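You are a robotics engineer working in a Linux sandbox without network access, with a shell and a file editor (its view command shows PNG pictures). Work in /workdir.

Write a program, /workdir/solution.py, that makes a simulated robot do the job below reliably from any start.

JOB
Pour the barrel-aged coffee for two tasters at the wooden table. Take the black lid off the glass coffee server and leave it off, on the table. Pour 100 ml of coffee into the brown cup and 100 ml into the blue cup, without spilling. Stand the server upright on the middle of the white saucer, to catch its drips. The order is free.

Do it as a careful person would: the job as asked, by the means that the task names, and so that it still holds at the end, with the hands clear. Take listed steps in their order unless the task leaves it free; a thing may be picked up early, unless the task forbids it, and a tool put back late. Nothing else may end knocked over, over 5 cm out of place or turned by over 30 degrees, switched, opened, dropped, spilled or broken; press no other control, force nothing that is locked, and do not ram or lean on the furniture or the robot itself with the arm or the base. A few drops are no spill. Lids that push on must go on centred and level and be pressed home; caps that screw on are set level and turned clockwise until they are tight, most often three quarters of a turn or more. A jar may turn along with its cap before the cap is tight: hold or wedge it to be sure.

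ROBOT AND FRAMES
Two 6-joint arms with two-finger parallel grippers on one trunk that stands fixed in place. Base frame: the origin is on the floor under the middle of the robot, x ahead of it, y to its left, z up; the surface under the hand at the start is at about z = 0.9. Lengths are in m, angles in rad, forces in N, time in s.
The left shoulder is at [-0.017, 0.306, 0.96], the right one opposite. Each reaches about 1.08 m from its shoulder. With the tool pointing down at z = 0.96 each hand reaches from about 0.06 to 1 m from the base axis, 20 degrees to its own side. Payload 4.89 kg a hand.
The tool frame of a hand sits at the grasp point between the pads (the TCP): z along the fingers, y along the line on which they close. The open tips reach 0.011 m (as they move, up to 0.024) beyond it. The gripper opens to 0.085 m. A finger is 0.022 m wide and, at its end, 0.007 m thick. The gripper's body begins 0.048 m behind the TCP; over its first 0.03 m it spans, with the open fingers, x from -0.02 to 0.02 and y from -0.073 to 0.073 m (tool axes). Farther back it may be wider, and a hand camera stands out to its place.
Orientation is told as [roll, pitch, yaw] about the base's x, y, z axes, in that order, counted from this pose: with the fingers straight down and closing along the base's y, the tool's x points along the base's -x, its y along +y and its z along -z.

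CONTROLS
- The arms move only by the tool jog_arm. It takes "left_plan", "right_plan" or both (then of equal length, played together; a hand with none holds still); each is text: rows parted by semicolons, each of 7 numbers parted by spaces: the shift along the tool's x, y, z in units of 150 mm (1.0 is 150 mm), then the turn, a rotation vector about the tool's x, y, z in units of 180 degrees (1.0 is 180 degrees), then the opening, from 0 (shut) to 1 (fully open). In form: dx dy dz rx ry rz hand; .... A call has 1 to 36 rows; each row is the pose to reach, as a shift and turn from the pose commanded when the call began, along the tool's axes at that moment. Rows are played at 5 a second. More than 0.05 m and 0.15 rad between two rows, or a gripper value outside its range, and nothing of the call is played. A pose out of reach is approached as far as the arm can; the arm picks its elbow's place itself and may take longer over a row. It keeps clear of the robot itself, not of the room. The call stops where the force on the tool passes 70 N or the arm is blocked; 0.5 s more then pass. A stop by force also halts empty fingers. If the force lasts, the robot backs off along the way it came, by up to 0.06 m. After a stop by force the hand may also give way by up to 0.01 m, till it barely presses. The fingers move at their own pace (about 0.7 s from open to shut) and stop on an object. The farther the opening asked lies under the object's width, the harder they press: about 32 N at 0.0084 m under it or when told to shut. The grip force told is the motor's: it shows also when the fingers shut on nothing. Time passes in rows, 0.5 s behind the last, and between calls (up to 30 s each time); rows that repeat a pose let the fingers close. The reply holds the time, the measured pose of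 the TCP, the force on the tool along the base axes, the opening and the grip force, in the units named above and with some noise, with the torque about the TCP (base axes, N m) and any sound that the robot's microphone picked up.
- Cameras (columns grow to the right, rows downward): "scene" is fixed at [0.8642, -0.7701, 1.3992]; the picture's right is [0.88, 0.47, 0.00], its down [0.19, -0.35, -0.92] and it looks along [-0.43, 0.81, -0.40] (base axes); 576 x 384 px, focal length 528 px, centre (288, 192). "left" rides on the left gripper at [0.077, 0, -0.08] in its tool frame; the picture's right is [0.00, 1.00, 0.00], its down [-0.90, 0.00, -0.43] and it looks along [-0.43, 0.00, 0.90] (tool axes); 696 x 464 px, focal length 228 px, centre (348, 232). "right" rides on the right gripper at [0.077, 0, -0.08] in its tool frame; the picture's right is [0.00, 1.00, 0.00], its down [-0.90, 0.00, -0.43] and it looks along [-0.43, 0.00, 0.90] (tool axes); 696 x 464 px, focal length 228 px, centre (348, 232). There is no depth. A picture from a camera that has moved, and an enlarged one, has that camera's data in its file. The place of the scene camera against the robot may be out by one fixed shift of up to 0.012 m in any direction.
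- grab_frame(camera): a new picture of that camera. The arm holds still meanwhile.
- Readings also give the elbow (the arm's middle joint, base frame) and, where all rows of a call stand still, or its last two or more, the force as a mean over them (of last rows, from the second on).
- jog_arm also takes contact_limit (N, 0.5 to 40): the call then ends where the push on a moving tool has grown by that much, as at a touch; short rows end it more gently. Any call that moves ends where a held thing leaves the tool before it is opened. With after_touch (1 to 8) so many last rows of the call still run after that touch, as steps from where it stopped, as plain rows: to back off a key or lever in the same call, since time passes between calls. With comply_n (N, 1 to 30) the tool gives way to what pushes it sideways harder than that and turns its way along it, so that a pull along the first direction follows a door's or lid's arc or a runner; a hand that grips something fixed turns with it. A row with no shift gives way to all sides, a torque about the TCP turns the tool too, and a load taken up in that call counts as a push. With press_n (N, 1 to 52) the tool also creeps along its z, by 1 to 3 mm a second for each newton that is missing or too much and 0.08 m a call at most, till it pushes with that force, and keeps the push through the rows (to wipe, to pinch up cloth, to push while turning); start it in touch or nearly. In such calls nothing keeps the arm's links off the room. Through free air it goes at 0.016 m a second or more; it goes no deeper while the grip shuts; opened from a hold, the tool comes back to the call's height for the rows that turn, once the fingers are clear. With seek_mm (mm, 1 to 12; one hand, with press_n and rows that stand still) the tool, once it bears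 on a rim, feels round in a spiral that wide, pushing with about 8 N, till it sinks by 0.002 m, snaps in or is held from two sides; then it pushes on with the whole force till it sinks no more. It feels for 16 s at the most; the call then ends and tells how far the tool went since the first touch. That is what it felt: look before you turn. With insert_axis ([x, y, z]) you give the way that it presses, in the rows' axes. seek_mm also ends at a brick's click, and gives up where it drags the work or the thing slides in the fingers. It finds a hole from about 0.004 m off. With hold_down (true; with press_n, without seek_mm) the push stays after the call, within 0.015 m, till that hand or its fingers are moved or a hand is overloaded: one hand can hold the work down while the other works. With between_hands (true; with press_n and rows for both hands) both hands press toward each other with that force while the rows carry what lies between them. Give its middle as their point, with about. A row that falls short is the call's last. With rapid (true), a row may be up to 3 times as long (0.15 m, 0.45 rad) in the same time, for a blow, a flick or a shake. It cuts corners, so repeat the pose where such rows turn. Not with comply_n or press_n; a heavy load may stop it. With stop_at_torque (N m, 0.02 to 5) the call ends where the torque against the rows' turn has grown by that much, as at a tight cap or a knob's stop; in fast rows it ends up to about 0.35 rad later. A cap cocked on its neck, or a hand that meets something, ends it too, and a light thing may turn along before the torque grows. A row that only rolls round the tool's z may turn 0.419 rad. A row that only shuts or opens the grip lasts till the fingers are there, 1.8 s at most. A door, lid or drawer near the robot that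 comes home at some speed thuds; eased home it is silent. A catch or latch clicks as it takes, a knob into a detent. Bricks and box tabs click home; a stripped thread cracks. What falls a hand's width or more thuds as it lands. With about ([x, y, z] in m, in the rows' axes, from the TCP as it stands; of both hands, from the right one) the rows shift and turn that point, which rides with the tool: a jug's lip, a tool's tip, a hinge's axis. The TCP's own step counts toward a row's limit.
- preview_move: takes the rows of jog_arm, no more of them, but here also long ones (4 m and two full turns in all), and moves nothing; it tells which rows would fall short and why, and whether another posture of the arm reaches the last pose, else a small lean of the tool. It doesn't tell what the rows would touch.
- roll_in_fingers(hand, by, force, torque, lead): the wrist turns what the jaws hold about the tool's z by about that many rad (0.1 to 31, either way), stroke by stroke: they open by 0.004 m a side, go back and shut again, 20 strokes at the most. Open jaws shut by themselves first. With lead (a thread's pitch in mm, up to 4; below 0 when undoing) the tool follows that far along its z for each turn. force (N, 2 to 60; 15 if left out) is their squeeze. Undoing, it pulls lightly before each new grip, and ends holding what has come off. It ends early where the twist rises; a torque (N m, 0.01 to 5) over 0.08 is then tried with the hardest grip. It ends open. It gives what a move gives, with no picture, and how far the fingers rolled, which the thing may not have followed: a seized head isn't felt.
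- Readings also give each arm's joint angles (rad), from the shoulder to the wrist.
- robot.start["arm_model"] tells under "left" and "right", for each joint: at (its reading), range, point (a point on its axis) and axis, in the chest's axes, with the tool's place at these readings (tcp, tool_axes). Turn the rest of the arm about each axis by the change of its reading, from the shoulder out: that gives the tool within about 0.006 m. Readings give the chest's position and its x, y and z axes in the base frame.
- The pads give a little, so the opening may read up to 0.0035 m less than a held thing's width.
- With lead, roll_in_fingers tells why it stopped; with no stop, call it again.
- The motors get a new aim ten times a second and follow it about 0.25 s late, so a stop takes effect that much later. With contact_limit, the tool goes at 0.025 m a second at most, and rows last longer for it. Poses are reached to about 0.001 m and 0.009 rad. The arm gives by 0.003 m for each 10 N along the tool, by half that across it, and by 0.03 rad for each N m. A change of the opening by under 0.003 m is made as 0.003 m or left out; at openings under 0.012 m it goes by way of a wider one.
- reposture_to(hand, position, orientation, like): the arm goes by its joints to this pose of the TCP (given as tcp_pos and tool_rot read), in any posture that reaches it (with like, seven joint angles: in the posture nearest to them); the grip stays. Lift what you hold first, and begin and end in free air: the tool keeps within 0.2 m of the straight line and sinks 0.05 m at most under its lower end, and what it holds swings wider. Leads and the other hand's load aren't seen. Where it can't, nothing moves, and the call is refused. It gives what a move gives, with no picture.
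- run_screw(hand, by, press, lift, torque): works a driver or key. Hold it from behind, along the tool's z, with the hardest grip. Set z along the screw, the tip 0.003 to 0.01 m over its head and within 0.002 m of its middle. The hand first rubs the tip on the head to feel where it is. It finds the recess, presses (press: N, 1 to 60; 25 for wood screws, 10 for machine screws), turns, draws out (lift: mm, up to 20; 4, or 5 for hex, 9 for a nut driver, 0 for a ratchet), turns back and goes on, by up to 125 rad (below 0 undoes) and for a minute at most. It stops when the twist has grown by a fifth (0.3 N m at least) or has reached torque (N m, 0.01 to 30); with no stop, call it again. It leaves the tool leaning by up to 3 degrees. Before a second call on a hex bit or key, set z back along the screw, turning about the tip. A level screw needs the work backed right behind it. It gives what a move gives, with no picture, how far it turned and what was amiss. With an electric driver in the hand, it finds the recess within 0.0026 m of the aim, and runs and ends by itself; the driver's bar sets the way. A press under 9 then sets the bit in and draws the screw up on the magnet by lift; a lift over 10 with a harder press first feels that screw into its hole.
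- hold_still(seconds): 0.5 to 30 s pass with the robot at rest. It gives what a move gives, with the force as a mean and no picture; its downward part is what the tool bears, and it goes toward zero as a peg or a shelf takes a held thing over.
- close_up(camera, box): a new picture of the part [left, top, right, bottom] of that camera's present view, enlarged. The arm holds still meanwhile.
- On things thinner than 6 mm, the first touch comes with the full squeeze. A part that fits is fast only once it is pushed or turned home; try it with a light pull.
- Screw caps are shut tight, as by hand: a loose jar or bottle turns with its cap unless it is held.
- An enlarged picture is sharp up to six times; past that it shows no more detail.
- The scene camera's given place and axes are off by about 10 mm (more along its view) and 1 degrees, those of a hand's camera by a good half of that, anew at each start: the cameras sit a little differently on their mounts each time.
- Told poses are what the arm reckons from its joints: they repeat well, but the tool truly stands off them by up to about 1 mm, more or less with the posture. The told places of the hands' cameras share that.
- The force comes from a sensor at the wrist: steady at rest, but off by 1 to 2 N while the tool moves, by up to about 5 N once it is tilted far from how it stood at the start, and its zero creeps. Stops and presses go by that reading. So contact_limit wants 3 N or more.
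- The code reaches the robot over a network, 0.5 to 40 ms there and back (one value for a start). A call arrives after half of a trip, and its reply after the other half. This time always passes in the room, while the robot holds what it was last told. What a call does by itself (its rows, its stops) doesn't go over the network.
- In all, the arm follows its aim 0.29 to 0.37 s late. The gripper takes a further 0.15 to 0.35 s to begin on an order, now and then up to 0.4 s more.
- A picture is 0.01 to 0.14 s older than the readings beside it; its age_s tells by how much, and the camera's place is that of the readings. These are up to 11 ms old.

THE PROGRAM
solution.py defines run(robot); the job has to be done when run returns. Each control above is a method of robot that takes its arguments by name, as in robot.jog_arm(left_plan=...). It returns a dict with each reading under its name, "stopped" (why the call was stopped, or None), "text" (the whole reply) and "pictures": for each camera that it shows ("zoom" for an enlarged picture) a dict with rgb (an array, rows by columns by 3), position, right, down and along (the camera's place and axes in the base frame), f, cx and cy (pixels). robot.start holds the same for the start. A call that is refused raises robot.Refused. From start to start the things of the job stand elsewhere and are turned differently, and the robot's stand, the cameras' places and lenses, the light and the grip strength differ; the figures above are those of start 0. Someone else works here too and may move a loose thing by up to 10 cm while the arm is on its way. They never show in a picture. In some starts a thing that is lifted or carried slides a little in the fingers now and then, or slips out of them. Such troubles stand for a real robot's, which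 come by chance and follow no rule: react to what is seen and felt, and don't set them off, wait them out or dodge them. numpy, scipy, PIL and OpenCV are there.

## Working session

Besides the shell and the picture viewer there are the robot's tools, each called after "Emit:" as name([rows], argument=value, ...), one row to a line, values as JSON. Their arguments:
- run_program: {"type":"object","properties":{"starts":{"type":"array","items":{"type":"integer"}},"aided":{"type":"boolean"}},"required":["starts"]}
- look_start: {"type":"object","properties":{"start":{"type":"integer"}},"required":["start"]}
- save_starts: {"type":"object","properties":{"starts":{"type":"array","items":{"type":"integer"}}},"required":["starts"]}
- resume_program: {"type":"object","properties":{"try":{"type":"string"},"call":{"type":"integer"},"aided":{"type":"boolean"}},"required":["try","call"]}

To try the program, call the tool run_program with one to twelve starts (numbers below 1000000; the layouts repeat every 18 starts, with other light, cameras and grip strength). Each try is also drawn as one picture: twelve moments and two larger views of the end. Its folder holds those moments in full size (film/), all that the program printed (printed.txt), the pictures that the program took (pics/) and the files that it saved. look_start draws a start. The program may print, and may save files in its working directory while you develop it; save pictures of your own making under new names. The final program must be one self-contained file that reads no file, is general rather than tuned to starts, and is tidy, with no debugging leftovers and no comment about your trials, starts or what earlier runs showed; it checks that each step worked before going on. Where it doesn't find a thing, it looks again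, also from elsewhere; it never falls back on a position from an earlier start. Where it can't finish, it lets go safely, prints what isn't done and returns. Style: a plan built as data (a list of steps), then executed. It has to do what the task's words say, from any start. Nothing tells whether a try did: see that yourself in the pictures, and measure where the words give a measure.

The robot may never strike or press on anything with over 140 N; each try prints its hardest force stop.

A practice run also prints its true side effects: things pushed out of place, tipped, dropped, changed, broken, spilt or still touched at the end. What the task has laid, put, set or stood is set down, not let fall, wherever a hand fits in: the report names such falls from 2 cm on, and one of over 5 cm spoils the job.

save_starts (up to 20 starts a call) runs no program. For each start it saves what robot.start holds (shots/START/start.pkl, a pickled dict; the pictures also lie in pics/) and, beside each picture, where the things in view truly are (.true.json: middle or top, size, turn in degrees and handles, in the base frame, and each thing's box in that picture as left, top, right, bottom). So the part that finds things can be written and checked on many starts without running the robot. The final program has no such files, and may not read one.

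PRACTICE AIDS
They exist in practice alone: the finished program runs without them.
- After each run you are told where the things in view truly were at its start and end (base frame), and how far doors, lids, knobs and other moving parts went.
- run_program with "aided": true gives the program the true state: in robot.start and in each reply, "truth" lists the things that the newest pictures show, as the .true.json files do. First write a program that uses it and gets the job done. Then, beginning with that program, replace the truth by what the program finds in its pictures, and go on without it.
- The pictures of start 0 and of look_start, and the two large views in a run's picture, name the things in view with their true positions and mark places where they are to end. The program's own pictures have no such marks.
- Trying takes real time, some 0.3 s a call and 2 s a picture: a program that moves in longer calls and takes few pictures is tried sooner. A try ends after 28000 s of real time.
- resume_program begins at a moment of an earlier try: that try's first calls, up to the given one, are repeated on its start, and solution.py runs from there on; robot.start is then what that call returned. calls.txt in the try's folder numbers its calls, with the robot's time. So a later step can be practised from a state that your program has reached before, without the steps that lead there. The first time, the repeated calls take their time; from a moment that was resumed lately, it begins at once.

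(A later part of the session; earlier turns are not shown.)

```bash
cd /workdir; sed -n 1,300p src/f_job.py
```

```text
# ---------------------------------------------------------------- the work

PORTION = 100  # ml
FLOW = rad([50, 68, 80, 90]), [17, 13.5, 11, 7.5]  # at these tilts, the most ml that a degree gives
ON_SAUCER, CENTRED = TABLE_Z + 0.009, 0.009
KNOB_OPENING = 0.064
LID_SEAT, LID_PLATE = 0.106, 0.012  # how high the lid sits on the server, and its plate over its foot
# Poses of the right hand from which the table is looked over: x, y, z, yaw and lean in degrees.
SURVEY = [(0.45, -0.2, 1.33, 0, 0), (0.62, -0.28, 1.26, 90, 0), (0.7, -0.1, 1.25, 160, 0),
          (0.76, -0.12, 1.27, 0, 12), (0.62, 0.02, 1.25, -90, 0)]


def apart(a, b):
    return norm(a[..., :2, 3] - b[..., :2, 3])


def some(items, count):
    return np.random.default_rng(0).permutation(items)[:count]


class Scene:
    """What is known of the table, and the moves that keep clear of it."""

    def __init__(self, robot):
        self.body = Body(robot)
        self.cups = []
        self.server = self.saucer = self.lid = self.bag = self.bare = None
        self.hold, self.lid_taken = None, False
        self.surveys = 0
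        self.poor_eyes = []  # places from which a camera did not get what it was after

    def server_posts(self):
        handle = apply(self.server, HANDLE[[1, 4]])[:, :2]
        return [(*self.server[:2, 3], 0.063, TABLE_Z + 0.055), (*self.server[:2, 3], 0.05, TABLE_Z + 0.128),
                (*handle[0], 0.012, TABLE_Z + 0.117), (*handle[1], 0.006, TABLE_Z + 0.09)]

    def posts(self, without=()):
        """Upright cylinders (x, y, radius, top) round the things; without may name the server and cups."""
        posts = [TABLE_POST, POLE_POST]
        if self.bag is not None:
            posts.append((*self.bag, 0.068, TABLE_Z + 0.188))
        for index, cup in enumerate(self.cups):
            if index not in without:
                posts += [(*cup[:2, 3], 0.05, TABLE_Z + 0.06), (*cup[:2, 3], 0.074, TABLE_Z + 0.05)]
        for frame, radius in ((self.saucer, SAUCER_RADIUS), (self.lid, 0.04)):
            if frame is not None:
                posts.append((*frame[:2, 3], radius, TABLE_Z + 0.021))
        if self.server is not None and self.hold is None and "server" not in without:
            posts += self.server_posts()
        return np.array(posts)

    def space(self, hand):
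        """The room for one arm, with the other where it is."""
        holds = self.hold is not None and self.hold.hand != hand
        balls = covering(other(hand), self.body.joints(other(hand)), self.body.width(other(hand)),
                         self.hold.grip if holds else None)
        return Space(hand, self.posts(), *balls, self.body.opening[hand])

    def work_space(self, hand, *without):
        """The room for a hand at the server, with the other arm at rest."""
        rest = arm_balls(other(hand), REST[self.body.wrist(other(hand))], FULL_OPENING)
        return Space(hand, self.posts(("server", *without)), rest, ARM_RADII)

    def watch_space(self, hold, frames):
        """The room for the free hand while a hold takes the server through frames."""
        q = hold.joints(frames)
        centres, radii = covering(hold.hand, q[np.isfinite(q[:, 0])], 0.03, hold.grip)
        return Space(other(hold.hand), self.posts(("server",)), centres.reshape(-1, 3),
                     np.tile(radii, len(centres)), FULL_OPENING)

    def stands(self, least_room):
        """Frames for the server on bare spots of the table."""
        spots = GRID[::10, ::10][self.room()[::10, ::10] > least_room]
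        return standing(spots[:, :1], spots[:, 1:], AZIMUTHS[::2]).reshape(-1, 4, 4)

    def room(self, without=("server",)):
        """For each cell, how far the bare table reaches round it."""
        bare = self.bare.copy()
        for x, y, radius, _ in self.posts(without)[1:]:
            bare &= norm(GRID - (x, y)) > radius
        return ndimage.distance_transform_edt(bare) * CELL

    def travel(self, hand, goal):
        """Take an empty hand to a set of joints."""
        wrist = 1 if goal[4] > 0 else -1
        if wrist != self.body.wrist(hand):
            self.travel(hand, CROSSING[-wrist])
            self.body.reposture(hand, CROSSING[wrist])
        start = np.clip(self.body.joints(hand), JOINT_LOW + 0.01, JOINT_HIGH - 0.01)
        if np.abs(start - goal).max() > 0.02:
            lowest = min(*forward(hand, np.array([start, goal]))[:, 2, 3], TABLE_Z + 0.25) - 0.02

            def joints(q):
                return within_range(np.where(forward(hand, q)[..., 2, 3:] > lowest, q, np.nan), wrist)

            way = self.space(hand).route(start, goal, joints, JOINT_SPREAD)
            self.body.follow(hand, forward(hand, way), BRISK)

    def rise(self, hand, most, pace=CALM):
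        """Go straight up, as far as the way is clear."""
        tools = up(np.linspace(0, most, 11)[:, None]) @ self.body.tool(hand)
        gaps = self.space(hand).gap(inverse(hand, self.body.wrist(hand), tools))
        clear = np.cumprod(gaps[1:] > np.clip(gaps[0] - 0.003, -0.1, ENOUGH)).sum()
        if clear:
            self.body.line(hand, tools[clear], pace)

    def park(self, hand):
        """Take an empty hand up and out of the way."""
        height = self.body.tool(hand)[2, 3]
        if height < TABLE_Z + 0.2:
            self.rise(hand, TABLE_Z + 0.25 - height, BRISK)
        self.travel(hand, REST[self.body.wrist(hand)])

    def survey(self):
        """Look over the table with both hands, set their cameras right and find the things."""
        body, views = self.body, []
        shift = 0.04 * heading(2.1 * self.surveys) * (self.surveys > 0)
        self.surveys += 1
        for hand in sorted(HANDS, key=lambda h: -body.tool(h)[2, 3]):
            self.park(hand)
        for hand in HANDS:
            body.opening[hand] = FULL_OPENING
            for x, y, z, yaw, lean in SURVEY:
                tool = (pose((vec(x, y, z) + shift) * MIRROR[hand]) @ turn(Y, -rad(lean))
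                        @ turn(Z, rad(yaw) * MIRROR[hand][1]) @ FINGERS_DOWN)
                q = inverse(hand, 1, tool)
                if np.isfinite(q).all():
                    self.travel(hand, q)
                    views.append(body.look(hand))
            body.wood_colour[hand] = np.median([v.wood_colour for v in views if v.camera == hand], 0)
            self.park(hand)
        self.identify(views)

    def identify(self, views):
        if self.server is None:
            calibrate(views, [(kind, standing(*xy)) for kind, count in (("cup", 2), ("saucer", 1))
                              for xy, score in search(views, kind, count, 0.008) if score > 0.4], self.body.mounts)
        server = spot(views, "server")
        if server is None:
            raise Trouble("the server is not to be seen")
        cups = []
        for _ in range(2):
            cups.append(spot(views, "cup", ~np.any([cells_near(f, 0.08) for f in [server, *cups]], 0)))
            if cups[-1] is None:
                raise Trouble("a cup is not to be seen")
        if self.cups and apart(np.array(cups), np.array(self.cups)).sum() \
                > apart(np.array(cups[::-1]), np.array(self.cups)).sum():
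            cups.reverse()
        saucer = spot(views, "saucer")
        if saucer is None:
            raise Trouble("the saucer is not to be seen")
        if apart(server, saucer) < 0.04:
            server = fit_standing(views, upright(server, ON_SAUCER))[0]
        self.server, self.cups, self.saucer = server, cups, saucer
        self.lid = spot(views, "lid", ~np.any([cells_near(f, 0.07) for f in [server, *cups]], 0)) \
            if self.lid_taken else None
        self.bag, self.bare = find_bag(views), bare_table(views)
        for x, y, radius, _ in self.server_posts():
            self.bare |= norm(GRID - (x, y)) < radius + 0.014

    def lookouts(self, space, kind, frame, count=None):
        """Joints from which a hand's camera sees a cup or the saucer, the best first, and how much each sees."""
        radius, height = RIMS[kind]
        q, eyes, cost = (a[:count] for a in viewpoints(space.hand, *(frame[:3, 3] + height * Z)))
        gap = space.gap(q)
        q, eyes, cost, gap = (a[gap > 0.025] for a in (q, eyes, cost, gap))
        tall = [(x, y, z, r) for x, y, r, top in space.posts[2:] for z in np.arange(TABLE_Z + 0.07, top, 0.04)]
        balls = np.vstack([np.column_stack([space.centres, space.radii]), *tall])
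        rim = frame[:3, 3] + height * Z + (radius - 0.005) * heading(AZIMUTHS[::3])
        sight = in_sight(eyes, rim, balls[:, :3], balls[:, 3])
        for eye in self.poor_eyes:
            sight[norm(eyes - eye) < 0.13] *= 0.6
        merit = np.minimum(gap, 0.05) + 0.1 * sight - cost - 0.002 * norm(q - self.body.joints(space.hand))
        return q[np.argsort(-merit)], sight[np.argsort(-merit)]

    def watch(self, space, kind, frame):
        """Take an empty hand to where its camera sees a thing, and look."""
        self.body.opening[space.hand] = FULL_OPENING
        for q in self.lookouts(space, kind, frame)[0][:40:8]:
            try:
                self.travel(space.hand, q)
            except NoWay:
                continue
            return self.body.look(space.hand)
        raise Trouble(f"the {space.hand} hand finds no place to look from")

    def find_again(self, space, kind, frame, allowed=True):
        """Look at a thing, if need be from several sides. Gives its frame and the last view."""
        views = []
        for _ in range(3):
            views.append(self.watch(space, kind, frame))
            found, share = fit_outline(views[-1:], kind, frame)
            if share < 0.45:
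                found = spot(views, kind, cells_near(frame, 0.16) & allowed)
            if found is not None:
                return found, views[-1]
            self.poor_eyes.append(views[-1].eye)
        raise Trouble(f"the {kind} is not to be seen")

    def check_server(self, hand):
        """Measure the standing server from where the hand is."""
        frame, share = fit_standing([self.body.look(hand)], self.server)
        if share < 0.25 or apart(frame, self.server) > 0.015 or abs(offset(frame, self.server)[5]) > 0.25:
            raise Trouble("the server is not where it was")
        self.server = frame


class Chart:
    """The stops to which the upright server may be taken, and how risky each is with each hook."""

    def __init__(self, scene, goals):
        self.scene, self.goals = scene, goals
        azimuths, self.lifts = combos(AZIMUTHS, [0, 0.025, 0.045])
        groups = [beside_cup(cup, azimuths, self.lifts) for cup in scene.cups]
        groups += [standing(*scene.saucer[:2, 3], AZIMUTHS, ON_SAUCER), some(scene.stands(0.08), 1500)]
        if apart(scene.server, scene.saucer) > 0.1:
            groups[TABLE] = np.concatenate([groups[TABLE], scene.server[None]])
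        self.frames, self.stops = np.concatenate(groups), np.repeat(np.arange(4), [len(g) for g in groups])
        self.risks = np.array([self.risks_with(hold) for hold in HOOKS])

    def risks_with(self, hold):
        """A hold's risks, for each branch of its wrist and each stop."""
        risks, stands = np.full(len(self.frames), np.inf), self.stops >= SAUCER
        risks[stands] = tightness(hold.ease_standing(self.scene.work_space(hold.hand), self.frames[stands]))
        for cup in set(self.goals) - {SAUCER}:
            risks[self.stops == cup] = self.pouring_risks(hold, cup)
        return np.where(hold.branch(hold.joints(self.frames)) == np.arange(3)[:, None], hold.risk + risks, np.inf)

    def pouring_risks(self, hold, cup):
        """The risks of the best few frames beside a cup: of little room, a high lip and a poor view into the cup."""
        scene, frames = self.scene, self.frames[self.stops == cup]
        q = hold.joints(tilted(frames, POUR_TILTS))
        bare = tightness(scene.work_space(hold.hand, cup).chain_ease(q, hold.grip)) + 250 * self.lifts ** 2
        risks, order = np.full(len(frames), np.inf), np.argsort(bare)[:np.isfinite(bare).sum()]
        for branch in range(3):
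            for i in order[hold.branch(q[order, 0]) == branch][:4]:
                space = scene.watch_space(hold, tilted(frames[i], rad([0, 70])))
                sight = scene.lookouts(space, "cup", scene.cups[cup], 100)[1].max(initial=0)
                risks[i] = bare[i] + 2 * max(0.8 - sight, 0) + 20 * max(0.4 - sight, 0)
        return risks

    def outlook(self, goals, tried, *held):
        """The totals of outlook: three rows for each hook, which weighs more if tried in vain, then those of held."""
        return outlook(np.vstack([*(self.risks + REGRIP * tried[:, None, None]), *held]), self.stops, goals)


class Job(Scene):
    """The steps of the job."""

    def __init__(self, robot):
        super().__init__(robot)
        self.goals, self.chart, self.tried_hooks = [0, 1, SAUCER], None, np.zeros(len(HOOKS))
        self.dry_tilt, self.bumps = rad(42), 0

    # ------------------------------------------------------------ the lid

    def lid_ways(self, hand, server):
        """Tool poses that take the lid by its knob, and their risks, for the server at each frame."""
        lean, azimuth, roll = combos(rad([0, 8, 16]), AZIMUTHS[::2], (0, np.pi))
        tips = pose(server[..., None, :3, 3] + (LID_SEAT + LID_PLATE + 0.011 * np.sin(lean))[:, None] * Z)
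        tools = tips @ turn(Z, azimuth) @ turn(Y, lean) @ FINGERS_DOWN @ turn(Z, roll) @ back(0.0175)
        ease = self.work_space(hand).chain_ease(inverse(hand, 1, np.stack([tools, up(0.05) @ tools], -3)))
        return tools, tightness(ease) + 0.5 * lean

    def lid_risk(self, frames):
        return np.min([self.lid_ways(hand, frames)[1].min(-1) for hand in HANDS], 0)

    def lid_spots(self, hand, tool):
        """Shifts that take the lid from the server to bare spots, the best first."""
        room = self.room(without=())[::3, ::3]
        shifts = vec(*np.moveaxis(GRID[::3, ::3] - self.server[:2, 3], -1, 0), 0)
        near = (room > 0.055) & (norm(shifts) > 0.125) & (norm(shifts) < 0.35)
        shifts, room = shifts[near], room[near]
        tools = pose(shifts[:, None] * np.linspace(0, 1, 6)[:, None] + 0.03 * Z) @ tool
        ease = np.minimum(self.work_space(hand).chain_ease(inverse(hand, 1, tools)),
                          self.space(hand).ease(inverse(hand, 1, pose(shifts + (0.03 - LID_SEAT) * Z) @ tool)) + 0.015)
        merit = np.minimum(ease, 0.03) + 0.4 * np.minimum(room, 0.1) - 0.1 * norm(shifts)
        return shifts[[i for i in np.argsort(-merit) if ease[i] > ENOUGH]]

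    def take_lid_off(self):
        body = self.body
        if self.lid is not None:
            return
        if self.lid_risk(self.server) > 1:
            self.slide_server(self.lid_risk)
        options = [(risk + 0.025 * norm(inverse(hand, 1, tool) - REST[1]), hand, tool) for hand in HANDS
                   for tool, risk in zip(*self.lid_ways(hand, self.server)) if np.isfinite(risk)]
        for _, hand, tool in sorted(options, key=lambda option: option[0])[:12]:
            for shift in self.lid_spots(hand, tool)[:1]:
                self.grasp_lid(hand, tool)
                self.lay_lid_down(hand, shift)
                return
        raise Trouble("there is no way to take the lid off")

    def grasp_lid(self, hand, tool):
        body, seat = self.body, up(LID_SEAT) @ self.server
        body.opening[hand] = KNOB_OPENING
        self.travel(hand, inverse(hand, 1, up(0.05) @ tool))
        lid, share = fit_outline([body.look(hand)], "lid", seat)
        if share < 0.35 or apart(lid, seat) > 0.015:
```

```bash
cd /workdir; sed -n 300,600p src/f_job.py; cat src/g_plan.py; cat dev/debug.py
```

```text
        if share < 0.35 or apart(lid, seat) > 0.015:
            raise Trouble("the lid is not where it was")
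        tool = pose(lid[:3, 3] - seat[:3, 3]) @ tool
        body.line(hand, up(0.012) @ tool)
        body.settle(hand, up(0.012) @ tool)
        touched = body.line(hand, up(-0.008) @ tool, SLOW, touch=4)
        if not touched or abs(body.tool(hand)[2, 3] - tool[2, 3]) > 0.008:
            raise Trouble("the lid was not felt on the server")
        body.shift(hand, 0.004 * Z)
        if not 0.04 < body.grip(hand, 0) < 0.05:
            body.grip(hand, KNOB_OPENING)
            raise Trouble("the knob is not between the fingers")
        self.lid_taken = True

    def lay_lid_down(self, hand, shift):
        body, taken = self.body, self.body.tool(hand)
        laid = pose(shift - LID_SEAT * Z) @ taken
        body.follow(hand, np.array([up(0.03) @ taken, up(0.03) @ pose(shift) @ taken, up(0.02) @ laid]), CALM)
        body.line(hand, up(-0.02) @ laid, SLOW, touch=4)
        body.grip(hand, KNOB_OPENING)
        self.rise(hand, 0.12)
        self.lid = spot([body.look(hand)], "lid", cells_near(pose(shift) @ self.server, 0.03))
        if self.lid is None:
            raise Trouble("the lid is not seen on the table")

    # ------------------------------------------------------------ holding the server

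    def reach_handle(self, hold):
        """Bring the fingers round the handle and shut them."""
        body, hand = self.body, hold.hand
        self.park(other(hand))
        body.opening[hand] = FULL_OPENING
        above = hold.joints(up(np.array([[0.1], [0.06], [0.03], [0.0]])) @ self.server, back(STAND_OFF))
        self.travel(hand, above[np.argmax(self.space(hand).ease(above).clip(max=0.02))])
        self.check_server(hand)
        body.line(hand, self.server @ hold.grip @ back(STAND_OFF))
        self.check_server(hand)
        tool = self.server @ hold.grip
        body.settle(hand, tool @ back(STAND_OFF))
        try:
            for opening, distance in hold.stages:
                body.grip(hand, opening)
                aim = tool @ back(distance)
                if body.line(hand, aim, SLOW, touch=6) and norm(offset(body.tool(hand), aim)[:3]) > 0.005:
                    raise Trouble("a finger met the handle")
                if not 0.007 < body.grip(hand, 0) < 0.0145:
                    raise Trouble("the handle is not between the fingers")
        except Trouble:
            self.let_go(hold)
            raise

    def let_go(self, hold):
        body, tool = self.body, self.body.tool(hold.hand)
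        self.hold = None
        for (opening, _), (_, distance) in reversed(list(zip(hold.stages, ((0, STAND_OFF), *hold.stages)))):
            body.grip(hold.hand, opening)
            body.line(hold.hand, tool @ back(distance), SLOW * 2)
        body.grip(hold.hand, FULL_OPENING)

    def held_server(self):
        return self.body.tool(self.hold.hand) @ np.linalg.inv(self.hold.grip)

    def check_hold(self, *views):
        """Measure how the server sits in the hand, by its own camera or in further views. Tells if it was seen."""
        hand = self.hold.hand
        for view in (self.body.look(hand), *views):
            frame, share = fit_held(view, self.held_server())
            if share > 0.33:
                self.hold = replace(self.hold, grip=np.linalg.inv(frame) @ self.body.tool(hand))
                return True
        return False

    def pick_up_server(self):
        """Hook the handle in the way that makes the rest of the job safest."""
        ahead = self.chart.outlook(self.goals, self.tried_hooks).min(1).reshape(-1, 3)
        if ahead.min() >= HOPELESS:
            raise Trouble("no hand reaches to where the server has to go")

        def risks_at(frames):
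            return np.array([tightness(hold.ease_standing(self.work_space(hold.hand), frames)) + hold.risk
                             + risks[hold.branch(hold.joints(frames))] for hold, risks in zip(HOOKS, ahead)])

        if risks_at(self.server[None]).min() > ahead.min() + 1.5:
            self.slide_server(lambda frames: risks_at(frames).min(0))
        risks = risks_at(self.server[None])[:, 0]
        if risks.min() >= HOPELESS:
            raise Trouble("no hand gets at the handle")
        self.tried_hooks[np.argmin(risks)] += 1
        hold = HOOKS[np.argmin(risks)]
        self.reach_handle(hold)
        self.hold = hold
        self.body.shift(hold.hand, 0.015 * Z, SLOW)
        self.rise(hold.hand, 0.085)
        self.check_hold()

    def slide_server(self, risk_at):
        """Slide and turn the standing server by its handle to where risk_at is least, if that is worth it."""
        start = np.array([*self.server[:2, 3], azimuth_of(self.server)])
        ends = self.stands(0.075)
        ends = ends[apart(ends, self.server) < 0.25]
        moves = np.column_stack([ends[:, :2, 3] - start[:2], wrap(np.arctan2(ends[:, 1, 0], ends[:, 0, 0]) - start[2])])
        paths = start + moves[:, None] * np.linspace(0, 1, 12)[:, None]
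        room = ndimage.map_coordinates(self.room(), np.moveaxis((paths[..., :2] - GRID[0, 0]) / CELL, -1, 0), order=1)
        paths = standing(*np.moveaxis(paths[room.min(1) > np.minimum(room[:, 0] - 0.002, 0.07)], -1, 0))
        risks = []
        for hold in PINCHES:
            coming, going = (hold.joints(paths[:, [end]], back(STAND_OFF)) for end in (0, -1))
            chains = np.concatenate([coming, hold.joints(paths), going], 1)
            risks.append(hold.risk + tightness(self.work_space(hold.hand).chain_ease(chains)))
        usable = some(np.flatnonzero(np.isfinite(risks).any(0)), 400)
        if not len(usable):
            return
        effort = row_count(offset(self.server, paths[usable, -1]), np.array([0.1, 1.0]))
        totals = risk_at(paths[usable, -1]).clip(max=HOPELESS) + np.min(risks, 0)[usable] + 0.06 * effort
        if totals.min() + REGRIP > risk_at(self.server[None]):
            return
        best = usable[np.argmin(totals)]
        hold = PINCHES[np.argmin(risks, 0)[best]]
        self.reach_handle(hold)
        try:
            self.body.follow(hold.hand, up(0.001) @ paths[best, 1:] @ hold.grip, SLOW * 2)
        finally:
            self.server = upright(self.body.tool(hold.hand) @ np.linalg.inv(hold.grip), TABLE_Z)
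            self.let_go(hold)
        self.check_server(hold.hand)
        self.park(hold.hand)

    def carry(self, frame):
        """Carry the server, upright, to a frame."""
        hold, now = self.hold, self.held_server()
        self.park(other(hold.hand))
        start = np.array([*now[:3, 3], azimuth_of(now)])
        swing = wrap(azimuth_of(frame) - start[3])
        lowest = min(start[2], frame[2, 3]) - 0.001

        def joints(p):
            x, y, z, azimuth = np.moveaxis(p, -1, 0)
            return np.where(p[..., 2:3] > lowest, hold.joints(standing(x, y, azimuth, z)), np.nan)

        for swing in (swing, swing - 2 * np.pi * np.sign(swing)):
            try:
                way = self.space(hold.hand).route(start, np.array([*frame[:3, 3], start[3] + swing]), joints,
                                                  np.array([0.1, 0.1, 0.08, 0.4]), hold.grip)
            except NoWay:
                continue
            self.body.follow(hold.hand, forward(hold.hand, way), CALM)
            return
        raise NoWay("no clear way for the server")

    def hovering(self, frame):
        """The frame raised as far as the hold reaches with ease."""
        frames = up(np.array([[0.09], [0.065], [0.04]])) @ frame
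        ease = self.work_space(self.hold.hand).ease(self.hold.joints(frames))
        return frames[np.argmax(np.minimum(ease, 0.02))]

    def set_down(self, frame, *views):
        """Lower the server till it stands at frame, and take the hand away."""
        body, hand = self.body, self.hold.hand
        self.check_hold(*views)
        tool = frame @ self.hold.grip
        body.line(hand, up(0.012) @ tool)
        body.settle(hand, up(0.012) @ tool)
        touched = body.line(hand, up(-0.01) @ tool, SLOW / 2, touch=5)
        if not touched or abs(body.tool(hand)[2, 3] - tool[2, 3]) > 0.008:
            self.rise(hand, 0.06)
            raise Trouble("the server did not come to stand where it should")
        self.server = frame
        self.let_go(self.hold)
        self.check_server(hand)

    def carry_on(self, goals):
        """Carry the server to the best next stop on the way to goals. Gives the stop and its frame."""
        hold, chart, q = self.hold, self.chart, self.body.joints(self.hold.hand)
        totals = chart.outlook(goals, self.tried_hooks, chart.risks_with(hold)[hold.branch(q)])[-1]
        totals += 0.03 * np.nan_to_num(norm(hold.joints(chart.frames) - q))
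        order = np.argsort(totals)[:np.isfinite(totals).sum()]
        options = [i for stop in range(4) for i in order[chart.stops[order] == stop][:6]]
        for i in sorted(options, key=totals.item):
            try:
                self.carry(self.hovering(chart.frames[i]) if chart.stops[i] >= SAUCER else chart.frames[i])
            except NoWay:
                continue
            return chart.stops[i], chart.frames[i]
        raise Trouble("there is no clear way for the server")

    def bring_server(self):
        """Take the server over a next goal, standing it aside for new grips if need be. Gives goal and frame."""
        self.chart = self.chart or Chart(self, self.goals)
        for _ in range(4):
            if self.hold is None:
                self.pick_up_server()
            hand = self.hold.hand
            stop, frame = self.carry_on(self.goals)
            if stop != TABLE:
                self.tried_hooks[:] = 0
                return stop, frame
            self.set_down(frame)
            self.park(hand)
        raise Trouble("no grip brings the server to where it has to go")

    # ------------------------------------------------------------ pouring and the saucer

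    def pour(self):
        """Pour a portion into one of the cups that wait, while the other hand watches the level."""
        index, frame = self.bring_server()
        body, hand, planned = self.body, self.hold.hand, self.cups[index]
        space = self.watch_space(self.hold, tilted(frame, POUR_TILTS[::2]))
        cup, view = self.find_again(space, "cup", planned, ~cells_near(self.cups[1 - index], 0.06))
        self.cups[index] = cup
        if apart(cup, planned) > 0.012:
            raise Trouble("the cup has been moved")
        frame = pose(cup[:3, 3] - planned[:3, 3]) @ frame
        self.poor_eyes.append(view.eye)
        if not self.check_hold(view):
            raise Trouble("the server is not seen in the hand")

        def tools(start, end, count=20):
            return tilted(frame, np.linspace(start, end, count)) @ self.hold.grip

        def measure():
            return coffee_in(body.zoom(view, cup[:3, 3] + 0.05 * Z, 0.06), cup)

        volume, tilt = measure(), self.dry_tilt
        try:
            body.follow(hand, tools(0, tilt), CALM * 0.7)
            volume = measure()
            while volume < PORTION - 2.5:
                if tilt > rad(108):
                    raise Trouble("the server gives no more")
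                step = rad(np.clip(0.85 * (PORTION - volume) / np.interp(tilt, *FLOW), 0.3, 3.5))
                path = tools(tilt, tilt + step, 2 + int(step / 0.015))
                tilt += step
                body.jog(hand, offset(path[0], path[1:]), rest=8)
                before, volume = volume, measure()
                if volume > before + 1.5:
                    body.wait(4.5)  # coffee that still moves stands higher on the wall
                    volume = measure()
                    self.dry_tilt = tilt - rad(3)
        finally:
            body.follow(hand, tools(tilt, 0), CALM)
        self.goals.remove(index)
        self.poor_eyes = []
        print(f"A cup holds {volume:.0f} ml.")

    def stand_on_saucer(self):
        if self.hold is None and apart(self.server, self.saucer) < CENTRED:
            return
        _, frame = self.bring_server()
        hand, planned = self.hold.hand, self.saucer
        drawn_back = frame @ self.hold.grip @ back(STAND_OFF) @ np.linalg.inv(self.hold.grip)
        space = self.watch_space(self.hold, np.array([self.hovering(frame), frame, drawn_back]))
        self.saucer, view = self.find_again(space, "saucer", planned)
        if apart(self.saucer, planned) > 0.012:
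            raise Trouble("the saucer has been moved")
        self.set_down(standing(*self.saucer[:2, 3], azimuth_of(frame), ON_SAUCER), view)
        saucer, share = fit_outline([self.body.look(other(hand))], "saucer", self.saucer)
        if share < 0.25 or apart(self.server, saucer) > CENTRED:
            raise Trouble("the server is not seen on the saucer's middle")

    def clear_hands(self):
        if self.hold is not None:
            self.chart = self.chart or Chart(self, [])
            self.set_down(self.carry_on([])[1])
        for hand in sorted(HANDS, key=lambda h: -self.body.tool(h)[2, 3]):
            self.park(hand)

    def regroup(self):
        """After trouble: unless the server is safely in a hand, look at everything anew."""
        self.chart = None
        if self.hold is not None and self.body.width(self.hold.hand) < 0.005:
            self.let_go(self.hold)
        if self.hold is None:
            self.survey()


# ---------------------------------------------------------------- the plan

PLAN = [
    ("find the server, the cups and the saucer", Job.regroup),
    ("take the lid off and lay it on the table", Job.take_lid_off),
    ("pour 100 ml into one cup", Job.pour),
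    ("pour 100 ml into the other cup", Job.pour),
    ("stand the server on the middle of the saucer", Job.stand_on_saucer),
    ("take the hands clear", Job.clear_hands),
]
TRIES, BUMPS = 5, 2


def attempt(job, name, step):
    """Do a step, after trouble again from a fresh look. Tells whether it has worked."""
    for count in range(TRIES):
        try:
            if count and step is not Job.regroup:
                job.regroup()
            step(job)
            return True
        except Trouble as trouble:
            print(f"Could not {name}: {trouble}.")
            job.bumps += isinstance(trouble, Bump)
            if job.bumps >= BUMPS:
                break
    return False


def run(robot):
    job = Job(robot)
    for number, (name, step) in enumerate(PLAN):
        if not attempt(job, name, step):
            if step is not Job.clear_hands:
                attempt(job, "let go safely", Job.clear_hands)
            print("Not done: " + "; ".join(name for name, _ in PLAN[number:]) + ".")
            return
    print("Done.")


# ================= DEBUG (dev only) =================
import pickle as _pk, time as _tm
from PIL import Image as _Im
np.set_printoptions(precision=3, suppress=True, linewidth=200)
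_LOG = open('log.txt', 'w'); _S = {'n': 0, 'calls': 0, 'truth': None}
def _log(*a): print('[%d %.0fs]' % (_S['calls'], _S.get('t', 0)), *a, file=_LOG, flush=True)
_call = Body.call
def _call2(self, control, **k):
    _S['calls'] += 1
    if control == 'preview_move':
        r = _call(self, control, **k)
        if 'short' in r['text']: _log('PREVIEW', r['text'][:200], [(h, self.joints(h)) for h in HANDS if h + '_plan' in k])
        return r
    r = _call(self, control, **k); _S['t'] = r.get('time', _S.get('t', 0))
    if r.get('truth') is not None and control in ('grab_frame', 'close_up'): _S['truth'] = r['truth']
    if r.get('stopped'): _log('STOP', r['stopped'][:100], {h: (r.get(h + '_tcp_pos'), r.get(h + '_contact_force'), r.get(h + '_gripper_width')) for h in HANDS if h + '_plan' in k})
    if control == 'jog_arm' and ('short' in r['text'] or 'reach' in r['text']) and not r.get('stopped'): _log('TEXT', r['text'][:330].replace('\n', ' | '), [(h, self.joints(h)) for h in HANDS if h + '_plan' in k])
    if r.get('heard'): _log('HEARD', r['heard'])
    if control in ('grab_frame', 'close_up'):
        _S['pic'] = r['pictures']['zoom' if control == 'close_up' else k['camera']]
    return r
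Body.call = _call2
_vi = View.__init__
def _vi2(self, *a, **k): _vi(self, *a, **k); self.no = _S['calls']; self.pic = a[1]; self.truth = _S['truth']
View.__init__ = _vi2
def _dump(tag, view, **k):
    _pk.dump(dict(camera=view.camera, pic=view.pic, mounts=dict(view.mounts), opening=view.opening, wood=view.wood_colour, truth=view.truth, **k), open('v%03d_%s.pkl' % (view.no, tag), 'wb'))
def _desc(f): return '%.4f %.4f %.4f az %.1f tilt %.1f' % (*f[:3, 3], np.degrees(azimuth_of(f)), np.degrees(np.arccos(min(1, f[2, 2]))))
def _tr(view, kind):
    out = []
    for t in view.truth or []:
        if t['name'].endswith(kind.split()[-1]):
            a = rad(t.get('yaw') or 0); c = np.array(t['centre'][:2]) + {'cup': 0.013, 'saucer': 0, 'lid': 0}.get(kind, 0.0113) * heading(a)[:2]
            out.append('T(%.4f %.4f %.4f az %.0f tilt %s)' % (*c, t.get('foot_top_z', [0])[0], np.degrees(wrap(a + np.pi)), t.get('tilt')))
    return ' '.join(out)
_fo = fit_outline
def fit_outline(views, kind, frame, *a, **k):
    f, share = _fo(views, kind, frame, *a, **k)
    if not _S.get('quiet') and (len(views) == 1 or kind == 'server' and share > 0.3):
        _log('fit', kind, len(views), _desc(f), 'share %.2f' % share, 'moved', offset(frame, f)[:3] * 1000, np.degrees(offset(frame, f)[3:]).round(1), _tr(views[-1], kind))
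        if len(views) == 1: _dump(kind.replace(' ', ''), views[0], kind=kind, before=frame, after=f)
    return f, share
_cal = calibrate
def calibrate(views, things, mounts):
    _S['quiet'] = True; _cal(views, things, mounts); _S['quiet'] = False
    _log('mounts', len(things), {h: m * 1000 for h, m in mounts.items()})
_ci = coffee_in
def coffee_in(view, cup):
    _S['quiet'] = True; _dump('level', view, cup=cup, tilt=_S.get('tilt'))
    try: v = _ci(view, cup)
    finally: _S['quiet'] = False
    j = _S['job']; _log('ml %.1f' % v, 'tilt %.2f' % np.degrees(np.arccos(min(1, j.held_server()[2, 2]))) if j.hold else '', [t.get('tilt') for t in view.truth or [] if t['name'] == 'coffee server'], 'w', j.hold and j.body.width(j.hold.hand), 'off', [((np.array(t['centre']) - apply(j.held_server(), np.array([[0.0113, 0, 0.06]]))[0]) * 1000).round() for t in view.truth or [] if t['name'] == 'coffee server' and j.hold])
    return v
def _wrap(cls, name):
    f = getattr(cls, name)
    def g(self, *a, **k):
        _S['job'] = self; t = _tm.process_time()
        _log('>', name, *[(x.hand, x.wrist, HOOKS_ID.get(id(x))) if isinstance(x, Hold) else _desc(x) if getattr(x, 'shape', 0) == (4, 4) else x for x in a if not callable(x) and not isinstance(x, (list, View, Space)) and getattr(x, 'shape', (4, 4)) == (4, 4)])
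        if name == 'identify':
            _pk.dump([(v.camera, v.pic, v.truth, v.opening) for v in a[0]], open('survey%d.pkl' % self.surveys, 'wb'))
        try: return f(self, *a, **k)
        except Trouble as e: _log('! %s: %s' % (name, e)); raise
    setattr(cls, name, g)
def _hid(h):
    z = (np.linalg.inv(HOOKED @ turn(Y, -rad(10))) @ h.grip)[:3, 2]
    return '%+d/p%.0f/s%.0f' % (np.sign(z[1]), abs(np.degrees(np.arcsin(z[2]))), abs(np.degrees(np.arctan(z[0] / z[1]))))
HOOKS_ID = {id(h): _hid(h) for h in HOOKS}
def _outer(name, tag):
    f = globals()[name]
    def g(views, frame):
        _S['quiet'] = True; r, share = f(views, frame); _S['quiet'] = False
        v = views[-1] if isinstance(views, list) else views; n = len(views) if isinstance(views, list) else 1
        if n == 1 or share > 0.3: _log(tag, v.camera, n, _desc(r), 'share %.2f' % share, 'moved', (offset(frame, r)[:3] * 1000).round(1), np.degrees(offset(frame, r)[3:]).round(1), _tr(v, 'server'))
        if n == 1: _dump('server', v, kind='server', before=frame, after=r)
        return r, share
    globals()[name] = g
_outer('fit_held', 'held'); _outer('fit_standing', 'stands')
for _n in 'identify watch'.split(): _wrap(Scene, _n)
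for _n in 'grasp_lid lay_lid_down reach_handle let_go pick_up_server slide_server carry set_down'.split(): _wrap(Job, _n)
_grip = Body.grip
def _grip2(self, hand, opening):
    w = _grip(self, hand, opening); _log('grip', hand, opening, '->', w, self.readings[hand + '_tcp_pos'], self.readings[hand + '_contact_force']); return w
Body.grip = _grip2
_search = search
def search(views, kind, *a, **k):
    r = _search(views, kind, *a, **k); len(views) > 5 or _log('search', kind, [(xy.round(3).tolist(), round(float(s), 2)) for xy, s in r])
    if len(views) == 1: _dump('search' + kind, views[0], kind=kind)
    return r
```

```bash
cd /workdir; cat dev/f3.py; echo ------; cat dev/f4.py; echo -----; cat dev/L.sh dev/mockall.sh dev/ed.py; cat dev/show.py; cat dev/mock.py
```

```text
exec(open('dev/show.py').read().split("if __name__")[0])
np.set_printoptions(precision=1)
import os
def truth(tr,name):
    for t in tr or []:
        if t['name']==name:
            a=rad(t['yaw']); return np.array(t['centre'][:2])+0.0113*heading(a)[:2], wrap(a+np.pi), t['foot_top_z'][0], t.get('tilt')
def cal(run):
    S=pickle.load(open(f'runs/{run}/survey1.pkl','rb')); m={h:np.zeros(6) for h in HANDS}; V=[View(c,p,m,op) for c,p,t,op in S]
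    calibrate(V,[(kind, standing(*xy)) for kind, count in (("cup", 2), ("saucer", 1)) for xy, score in search(V, kind, count, 0.008) if score > 0.4],m)
    return m,V,S
if __name__=='__main__':
  M={}
  for run in sys.argv[1:]:
    m,V,S=cal(run); M[run]=m
    sh=[fit_outline([v],'fingers',v.told@np.linalg.inv(CAMERA_MOUNT),(0.002,),MOUNT_PLAY*1e-3)[1] for v in V]
    E={h:[] for h in HANDS}; old=None
    for f in sorted(glob.glob(f'runs/{run}/v*_server.pkl')):
        d=pickle.load(open(f,'rb')); t=truth(d['truth'],'coffee server'); old=d['mounts']
        if t is None or t[2]>0.902 or d['opening']<0.08: continue
        v=View(d['camera'],d['pic'],m,d['opening'],d['wood']); fr,s=fit_standing([v],d['before']); R=(v.told@np.linalg.inv(CAMERA_MOUNT))[:2,:3]
        if s>0.2: E[d['camera']].append([norm(d['after'][:2,3]-t[0])*1000,norm(fr[:2,3]-t[0])*1000,*((fr[:2,3]-t[0])@R)[1:]*1000,np.degrees(wrap(azimuth_of(fr)-t[1])),s*10])
    print(run,'fs %.2f'%np.median(sh),*[f'{h[0]} {m[h]*1000} {np.mean(E[h],0) if E[h] else ""}' for h in HANDS],flush=True)
  pickle.dump(M,open('/tmp/mounts%d.pkl'%os.getpid(),'wb'))
------
exec(open('dev/f3.py').read().split("if __name__=='__main__':\n  M")[0])
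import copy
np.set_printoptions(precision=2)
runs='017_start0 017_start1 017_start2 017_start4 020_start17 016_start12 027_start11 027_start13 027_start14 027_start3 027_start5 027_start7 029_start20 029_start22 029_start24 029_start26 029_start28 029_start9'.split()
data=[]
for run in runs:
    S=pickle.load(open(f'runs/{run}/survey1.pkl','rb')); m={h:np.zeros(6) for h in HANDS}; V=[View(s[0],s[1],m,s[3] if len(s)>3 else 0.085) for s in S]
    T={}
    for s in S:
        for t in s[2] or []:
            k='cup' if t['name'].endswith('cup') else 'saucer' if t['name']=='saucer' else None
            if k: T[tuple(t['centre'])]=(k,standing(*(np.array(t['centre'][:2])+(0.013 if k=='cup' else 0)*heading(rad(t['yaw']))[:2])))
    for h in HANDS:
        W=[v for v in V if v.camera==h]; c=copy.copy(W[0]); st=np.array([v.rgb for v in W]); c.rgb=np.take_along_axis(st,(st[...,:1]-st[...,2:]).argmax(0)[None],0)[0]
        tool=c.told@np.linalg.inv(CAMERA_MOUNT); seen,share=fit_outline([c], "fingers", tool, (0.013, 0.008, 0.004, 0.002), MOUNT_PLAY); e=find_edges(c,'fingers',seen,0.003)
        rims=[]
        for v in W:
            for k,f in T.values():
                s_,sh=fit_outline([v],k,f,(0.02,0.008,0.0025))
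                if sh>0.6: rims.append((f,find_edges(v,k,s_,0.0025)))
        if e.share==1: data.append((tool,e,rims))
        else: print(run,h,e.share,share)
print(len(data))
def corners(p): return np.array([[p[0],p[1],p[2]],[p[0],p[3],p[2]],[p[4],p[3]+p[8],p[2]],[p[5],p[3]+p[8]+p[6],-0.02]])
def pts(C): return np.concatenate([np.linspace(a,b,12)[2:-2]*(1,s,1) for s in (1,-1) for a,b in zip(C,C[1:])])
p0=np.array([0.011,0.05,0.011,0.0425,-0.011,-0.011,0,0,0])
def res(x):
    p=p0+x[:9]/1000; P=pts(corners(p)); R=[x[:9]*np.array([9,9,.3,.3,.3,.3,9,9,.3])]
    for (tool,e,rims),y in zip(data,x[9:].reshape(-1,7)):
        mt=y[:6]*MOUNT_PLAY; e.points=P; R+=[2*e.misses(tool,mt),y[:6]]+[r.misses(f,mt)-y[6] for f,r in rims]
    return np.concatenate(R)
from scipy.sparse import lil_matrix
n=9+7*len(data); Sp=lil_matrix((len(res(np.zeros(n))),n)); Sp[:9,:9]=1; r=9
for k,(tool,e,rims) in enumerate(data):
    L=48+6+sum(len(x.points) for _,x in rims); Sp[r:r+48,:9]=1; Sp[r:r+L,9+7*k:16+7*k]=1; r+=L
x=least_squares(res,np.zeros(n),jac_sparsity=Sp,loss='soft_l1',f_scale=0.4,max_nfev=40).x
print(corners(p0+x[:9]/1000)*1000); Y=x[9:].reshape(-1,7); print((Y[:,:6]*MOUNT_PLAY*1000).mean(0),(Y[:,:6]*MOUNT_PLAY*1000).std(0),Y[:,6].mean())
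F=np.array([e.misses(tool,y[:6]*MOUNT_PLAY) for (tool,e,_),y in zip(data,Y)]); print(F.mean(0).reshape(6,8)); print(F.std(0).mean())
U,s,Vt=np.linalg.svd(F-F.mean(0),full_matrices=False); print(s[:6]); print(Vt[0].reshape(6,8)); print(Vt[1].reshape(6,8)); print(np.c_[U[:,0]*s[0],Y[:,6]].T)
-----
#!/bin/bash
# L.sh run start [regex]: compact log
grep -E "${3:-.}" /workdir/runs/$1_start$2/log.txt | sed -e 's/stopped in row \([0-9]*\) ([a-z]* hand): the force on the tool changed by as much as was asked[^{]*/touch \1 /' -e 's/ 0\.9000//g' -e 's/ tilt 0\.0//' -e 's/  */ /g' | cut -c1-${W:-200}
#!/bin/bash
cd /workdir; export OMP_NUM_THREADS=1 OPENBLAS_NUM_THREADS=1
echo "$@" | tr ' ' '\n' | xargs -P2 -I{} sh -c 'timeout 400 python3 dev/mock.py {} || echo {} TIMEOUT' 2>&1 | sed 's/ 99 ml.//g; s/calls.*gap -[0-9]*//; s/ c1.0/ c/g; s/\/s0//g; s/Could not [^:]*:/!/g' | sort -n | cut -c1-300
def sub(f,*pairs):
    s=open(f).read()
    for a,b in zip(pairs[::2],pairs[1::2]):
        assert a in s,(f,a); s=s.replace(a,b)
    open(f,'w').write(s)
def cut(f,a,b,new):
    s=open(f).read(); i=s.index(a); j=s.index(b,i); open(f,'w').write(s[:i]+new+s[j:])
import sys,pickle,glob
src=''.join(open(f).read() for f in sorted(glob.glob('src/[abcde]_*.py'))); exec(src)
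from PIL import Image, ImageDraw
np.set_printoptions(precision=2,suppress=True,linewidth=200)
def load(f):
    d=pickle.load(open(f,'rb')); v=View(d['camera'],d['pic'],d['mounts'],d['opening'],d['wood']); return v,d
def draw(v,kind,frames,S=2,crop=None):
    im=Image.fromarray((255*(v.rgb/255)**0.75).astype(np.uint8)).resize((696*S,464*S),Image.BICUBIC); D=ImageDraw.Draw(im)
    for fr,col in zip(frames,['cyan','magenta','yellow']):
        own,_=outline(kind,apply(np.linalg.inv(fr),v.eye[None])[0]); U=v.project(apply(fr,own))*S
        for u in U:
            if np.isfinite(u).all(): D.ellipse([u[0]-1,u[1]-1,u[0]+1,u[1]+1],fill=col)
    if crop:
        c=np.nanmedian(U,0); w=max(np.nanpercentile(np.abs(U-c),97)*1.3,100); im=im.crop([c[0]-w*1.2,c[1]-w*0.8,c[0]+w*1.2,c[1]+w*0.8])
    return im
def sheet(ims,cols=2,w=780):
    h=w*2//3; M=Image.new('RGB',(w*cols,h*((len(ims)+cols-1)//cols)))
    for j,im in enumerate(ims): M.paste(im.resize((w,h),Image.LANCZOS),((j%cols)*w,(j//cols)*h))
    M.save('dev/o.png')
if __name__=='__main__':
    ims=[]
    for f in sys.argv[1:]:
        v,d=load(f); im=draw(v,d['kind'],[d['before'],d['after']],3,True) if 'after' in d else Image.fromarray(v.rgb.astype(np.uint8)); ims.append(im)
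    sheet(ims,2 if len(ims)<5 else 3,780 if len(ims)<5 else 560)
import sys,pickle,glob,time,traceback
src=''.join(open(f).read() for f in sorted(glob.glob('src/*.py'))); exec(compile(src,'all.py','exec')); open('/tmp/all.py','w').write(src)
import linecache; linecache.cache['all.py']=(len(src),None,src.splitlines(True),'all.py')
np.set_printoptions(precision=2,suppress=True,linewidth=200)
L=pickle.load(open('dev/layouts.pkl','rb'))
class Robot:
    class Refused(Exception): pass
    def __init__(s,i):
        st=pickle.load(open(f'shots/{i}/start.pkl','rb')); s.q={h:np.delete(st[h+'_joint angles'],2) for h in HANDS}; s.w={h:0.085 for h in HANDS}; s.start=s.read(); s.n=0; s.mingap=1; s.rows=0
    def read(s,stopped=None):
        r={'stopped':stopped}
        for h in HANDS:
            T=forward(h,s.q[h]); r[h+'_tcp_pos']=T[:3,3]; r[h+'_tool_rot']=Rotation.from_matrix((T@FINGERS_DOWN)[:3,:3]).as_euler('xyz'); r[h+'_joint angles']=np.insert(s.q[h],2,0); r[h+'_gripper_width']=s.w[h]
        return r
    def jog_arm(s,left_plan=None,right_plan=None,contact_limit=None,**k):
        h='left' if left_plan else 'right'; rows=np.array([[float(a) for a in r.split()] for r in (left_plan or right_plan).split(';')]); s.n+=1; s.rows+=len(rows)
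        assert len(rows)<=36
        T0=forward(h,s.q[h]); P=np.array([T0]+[T0@nudge(r[:6]*ROW_UNITS) for r in rows]); d=offset(P[:-1],P[1:])
        assert norm(d[:,:3]).max()<0.05 and norm(d[:,3:]).max()<0.15
        down=contact_limit and P[-1][2,3]<T0[2,3]-0.005 and norm(P[-1][:2,3]-T0[:2,3])<0.003
        if down: P=np.array([T0,up(0.008)@P[-1]])
        for T in P[1:]:
            q=inverse(h,np.sign(s.q[h][4]),T)
            if np.isnan(q[0]): s.log.append('UNREACH'); continue
            if np.abs(q-s.q[h]).max()>1.2: s.log.append('JUMP')
            s.q[h]=q
            j=s.job
            if j.cups:
                sp=replace(j.space(h),posts=j.posts(['server'])); g=float(sp.gap(q))
                if g<0.002 and T[2,3]>0.97: s.log.append('near%.0f'%(g*200)*1)
                s.mingap=min(s.mingap,g)
        o=rows[-1,6]*0.085; s.w[h]=o if o>0 else (0.045 if s.w[h]>0.04 else 0.011)
        return s.read('as much as was asked' if down else None)
    def preview_move(s,**k): return {'text':'every row is in reach','stopped':None}
    def reposture_to(s,hand,like,**k): s.q[hand]=np.delete(like,2); return s.read()
class FV:
    def __init__(s,cam,eye): s.camera=cam; s.eye=eye; s.wood_colour=np.ones(3)
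Body.look=lambda s,h: FV(h,(s.tool(h)@CAMERA_MOUNT)[:3,3]); Body.zoom=lambda s,v,*a:v
fit_outline=lambda views,kind,frame,*a:(frame,1.0)
def search(views,kind,**k): return [(GRID[k['allowed']].mean(0),1.0)]
def coffee_in(view,cup):
    j=R.job; key=tuple(cup[:2,3]); t=np.degrees(np.arccos(min(1,j.held_server()[2,2]))) if j.hold else 0
    left=min(R.left,np.interp(t,[40,50,60,65,70,75,80,85,90,95],[640,490,330,260,195,140,90,50,20,0])); R.vol[key]=R.vol.get(key,0)+R.left-left; R.left=left; return R.vol[key]
def identify(s,views):
    l=R.l
    if s.server is None: s.server=standing(*l['server'])
    s.cups=[standing(*c[:2]) for c in l['cups']]; s.saucer=standing(*l['saucer']); B=l['server'][0]>0.7
    s.bare=(GRID[...,0]>0.2)&(GRID[...,0]<1.2)&((GRID[...,1]<0.39)&(GRID[...,1]>-0.65) if B else (GRID[...,1]>-0.39))
    for n,x,y,a,size in l['other']:
        if 'bag' in n: s.bag=np.array([x,y])
        d=GRID-(x,y); s.bare&=~((abs(d@[np.cos(a),np.sin(a)])<size[0]/2)&(abs(d@[-np.sin(a),np.cos(a)])<size[1]/2))
Scene.identify=identify
_init=Job.__init__
def init(s,r): _init(s,r); r.job=s
Job.__init__=init
def hid(h):
    z=h.grip[:3,2]; g=np.linalg.inv(HOOKED@turn(Y,-rad(10)))@h.grip; z=g[:3,2]
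    return '%s%+d/%+d/p%.0f/s%.0f'%(h.hand[0].upper(),h.wrist,np.sign(z[1]),abs(np.degrees(np.arcsin(z[2]))),abs(np.degrees(np.arctan(z[0]/z[1]))))
ID={id(h):hid(h) for h in HOOKS}
fit_held=lambda v,f:(f,1.0); fit_standing=lambda v,f:(f,1.0); spot=lambda v,k,a:standing(*GRID[a].mean(0))
Body.wait=lambda s,t:None
_lo=Scene.lookouts
def lo(s,*a):
    r=_lo(s,*a); s._sight=r[1][:1].sum(); return r
Scene.lookouts=lo
_w=Scene.watch
def w(s,h,kind,*a):
    r=_w(s,h,kind,*a); R.log.append('%s%.1f'%(kind[0],s._sight)); return r
Scene.watch=w
_ca=Job.carry
def ca(s,f):
    _ca(s,f)
    if f[2,3]>1.005: R.log.append('HIGH%.0f'%(f[2,3]*1000-991))
Job.carry=ca
_sd=Job.set_down
def sd(s,f,*a): R.log.append('(%.2f,%.2f,%.0f)'%(*f[:2,3],np.degrees(azimuth_of(f)))); _sd(s,f,*a)
Job.set_down=sd
_rh=Job.reach_handle
def rh(s,hold,*a): R.log.append(ID.get(id(hold),'pinch '+hold.hand)); return _rh(s,hold,*a)
Job.reach_handle=rh
import builtins
def print(*a): R.log.append(' '.join(map(str,a)).replace('A cup holds ',''))
def perturbed(l,rng):
    l=pickle.loads(pickle.dumps(l))
    for _ in range(100):
        k=rng.integers(4); d=heading(rng.uniform(0,7))[:2]*rng.uniform(0.05,0.1)
        P=[np.array(l['server'][:2]),*[np.array(c[:2]) for c in l['cups']],np.array(l['saucer'])]; p=P[k]+d
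        O=[np.array(o[1:3]) for o in l['other']]
        if min(norm(p-x) for i,x in enumerate(P+O) if i!=k)>0.16 and 0.27<p[0]<1.06 and -0.32<p[1]<0.32:
            if k==0: l['server']=(*p,l['server'][2]+rng.uniform(-0.5,0.5))
            elif k==3: l['saucer']=p
            else: l['cups'][k-1]=(*p,0)
            R.log.append(f'moved {k} to {p}'); return l
    return l
for a in sys.argv[1:]:
    n=int(a); i=n%18; R=Robot(i); R.log=[]; R.l=L[i] if n<18 else perturbed(L[i],np.random.default_rng(n)); R.left=300; R.vol={}; t=time.time()
    try: run(R)
    except Exception: traceback.print_exc(limit=-3)
    builtins.print(n,'%.0fs calls %d rows %d gap %.0f'%(time.time()-t,R.n,R.rows,R.mingap*1000),*[x for k,x in enumerate(R.log) if k==0 or x!=R.log[k-1]],flush=True)
```

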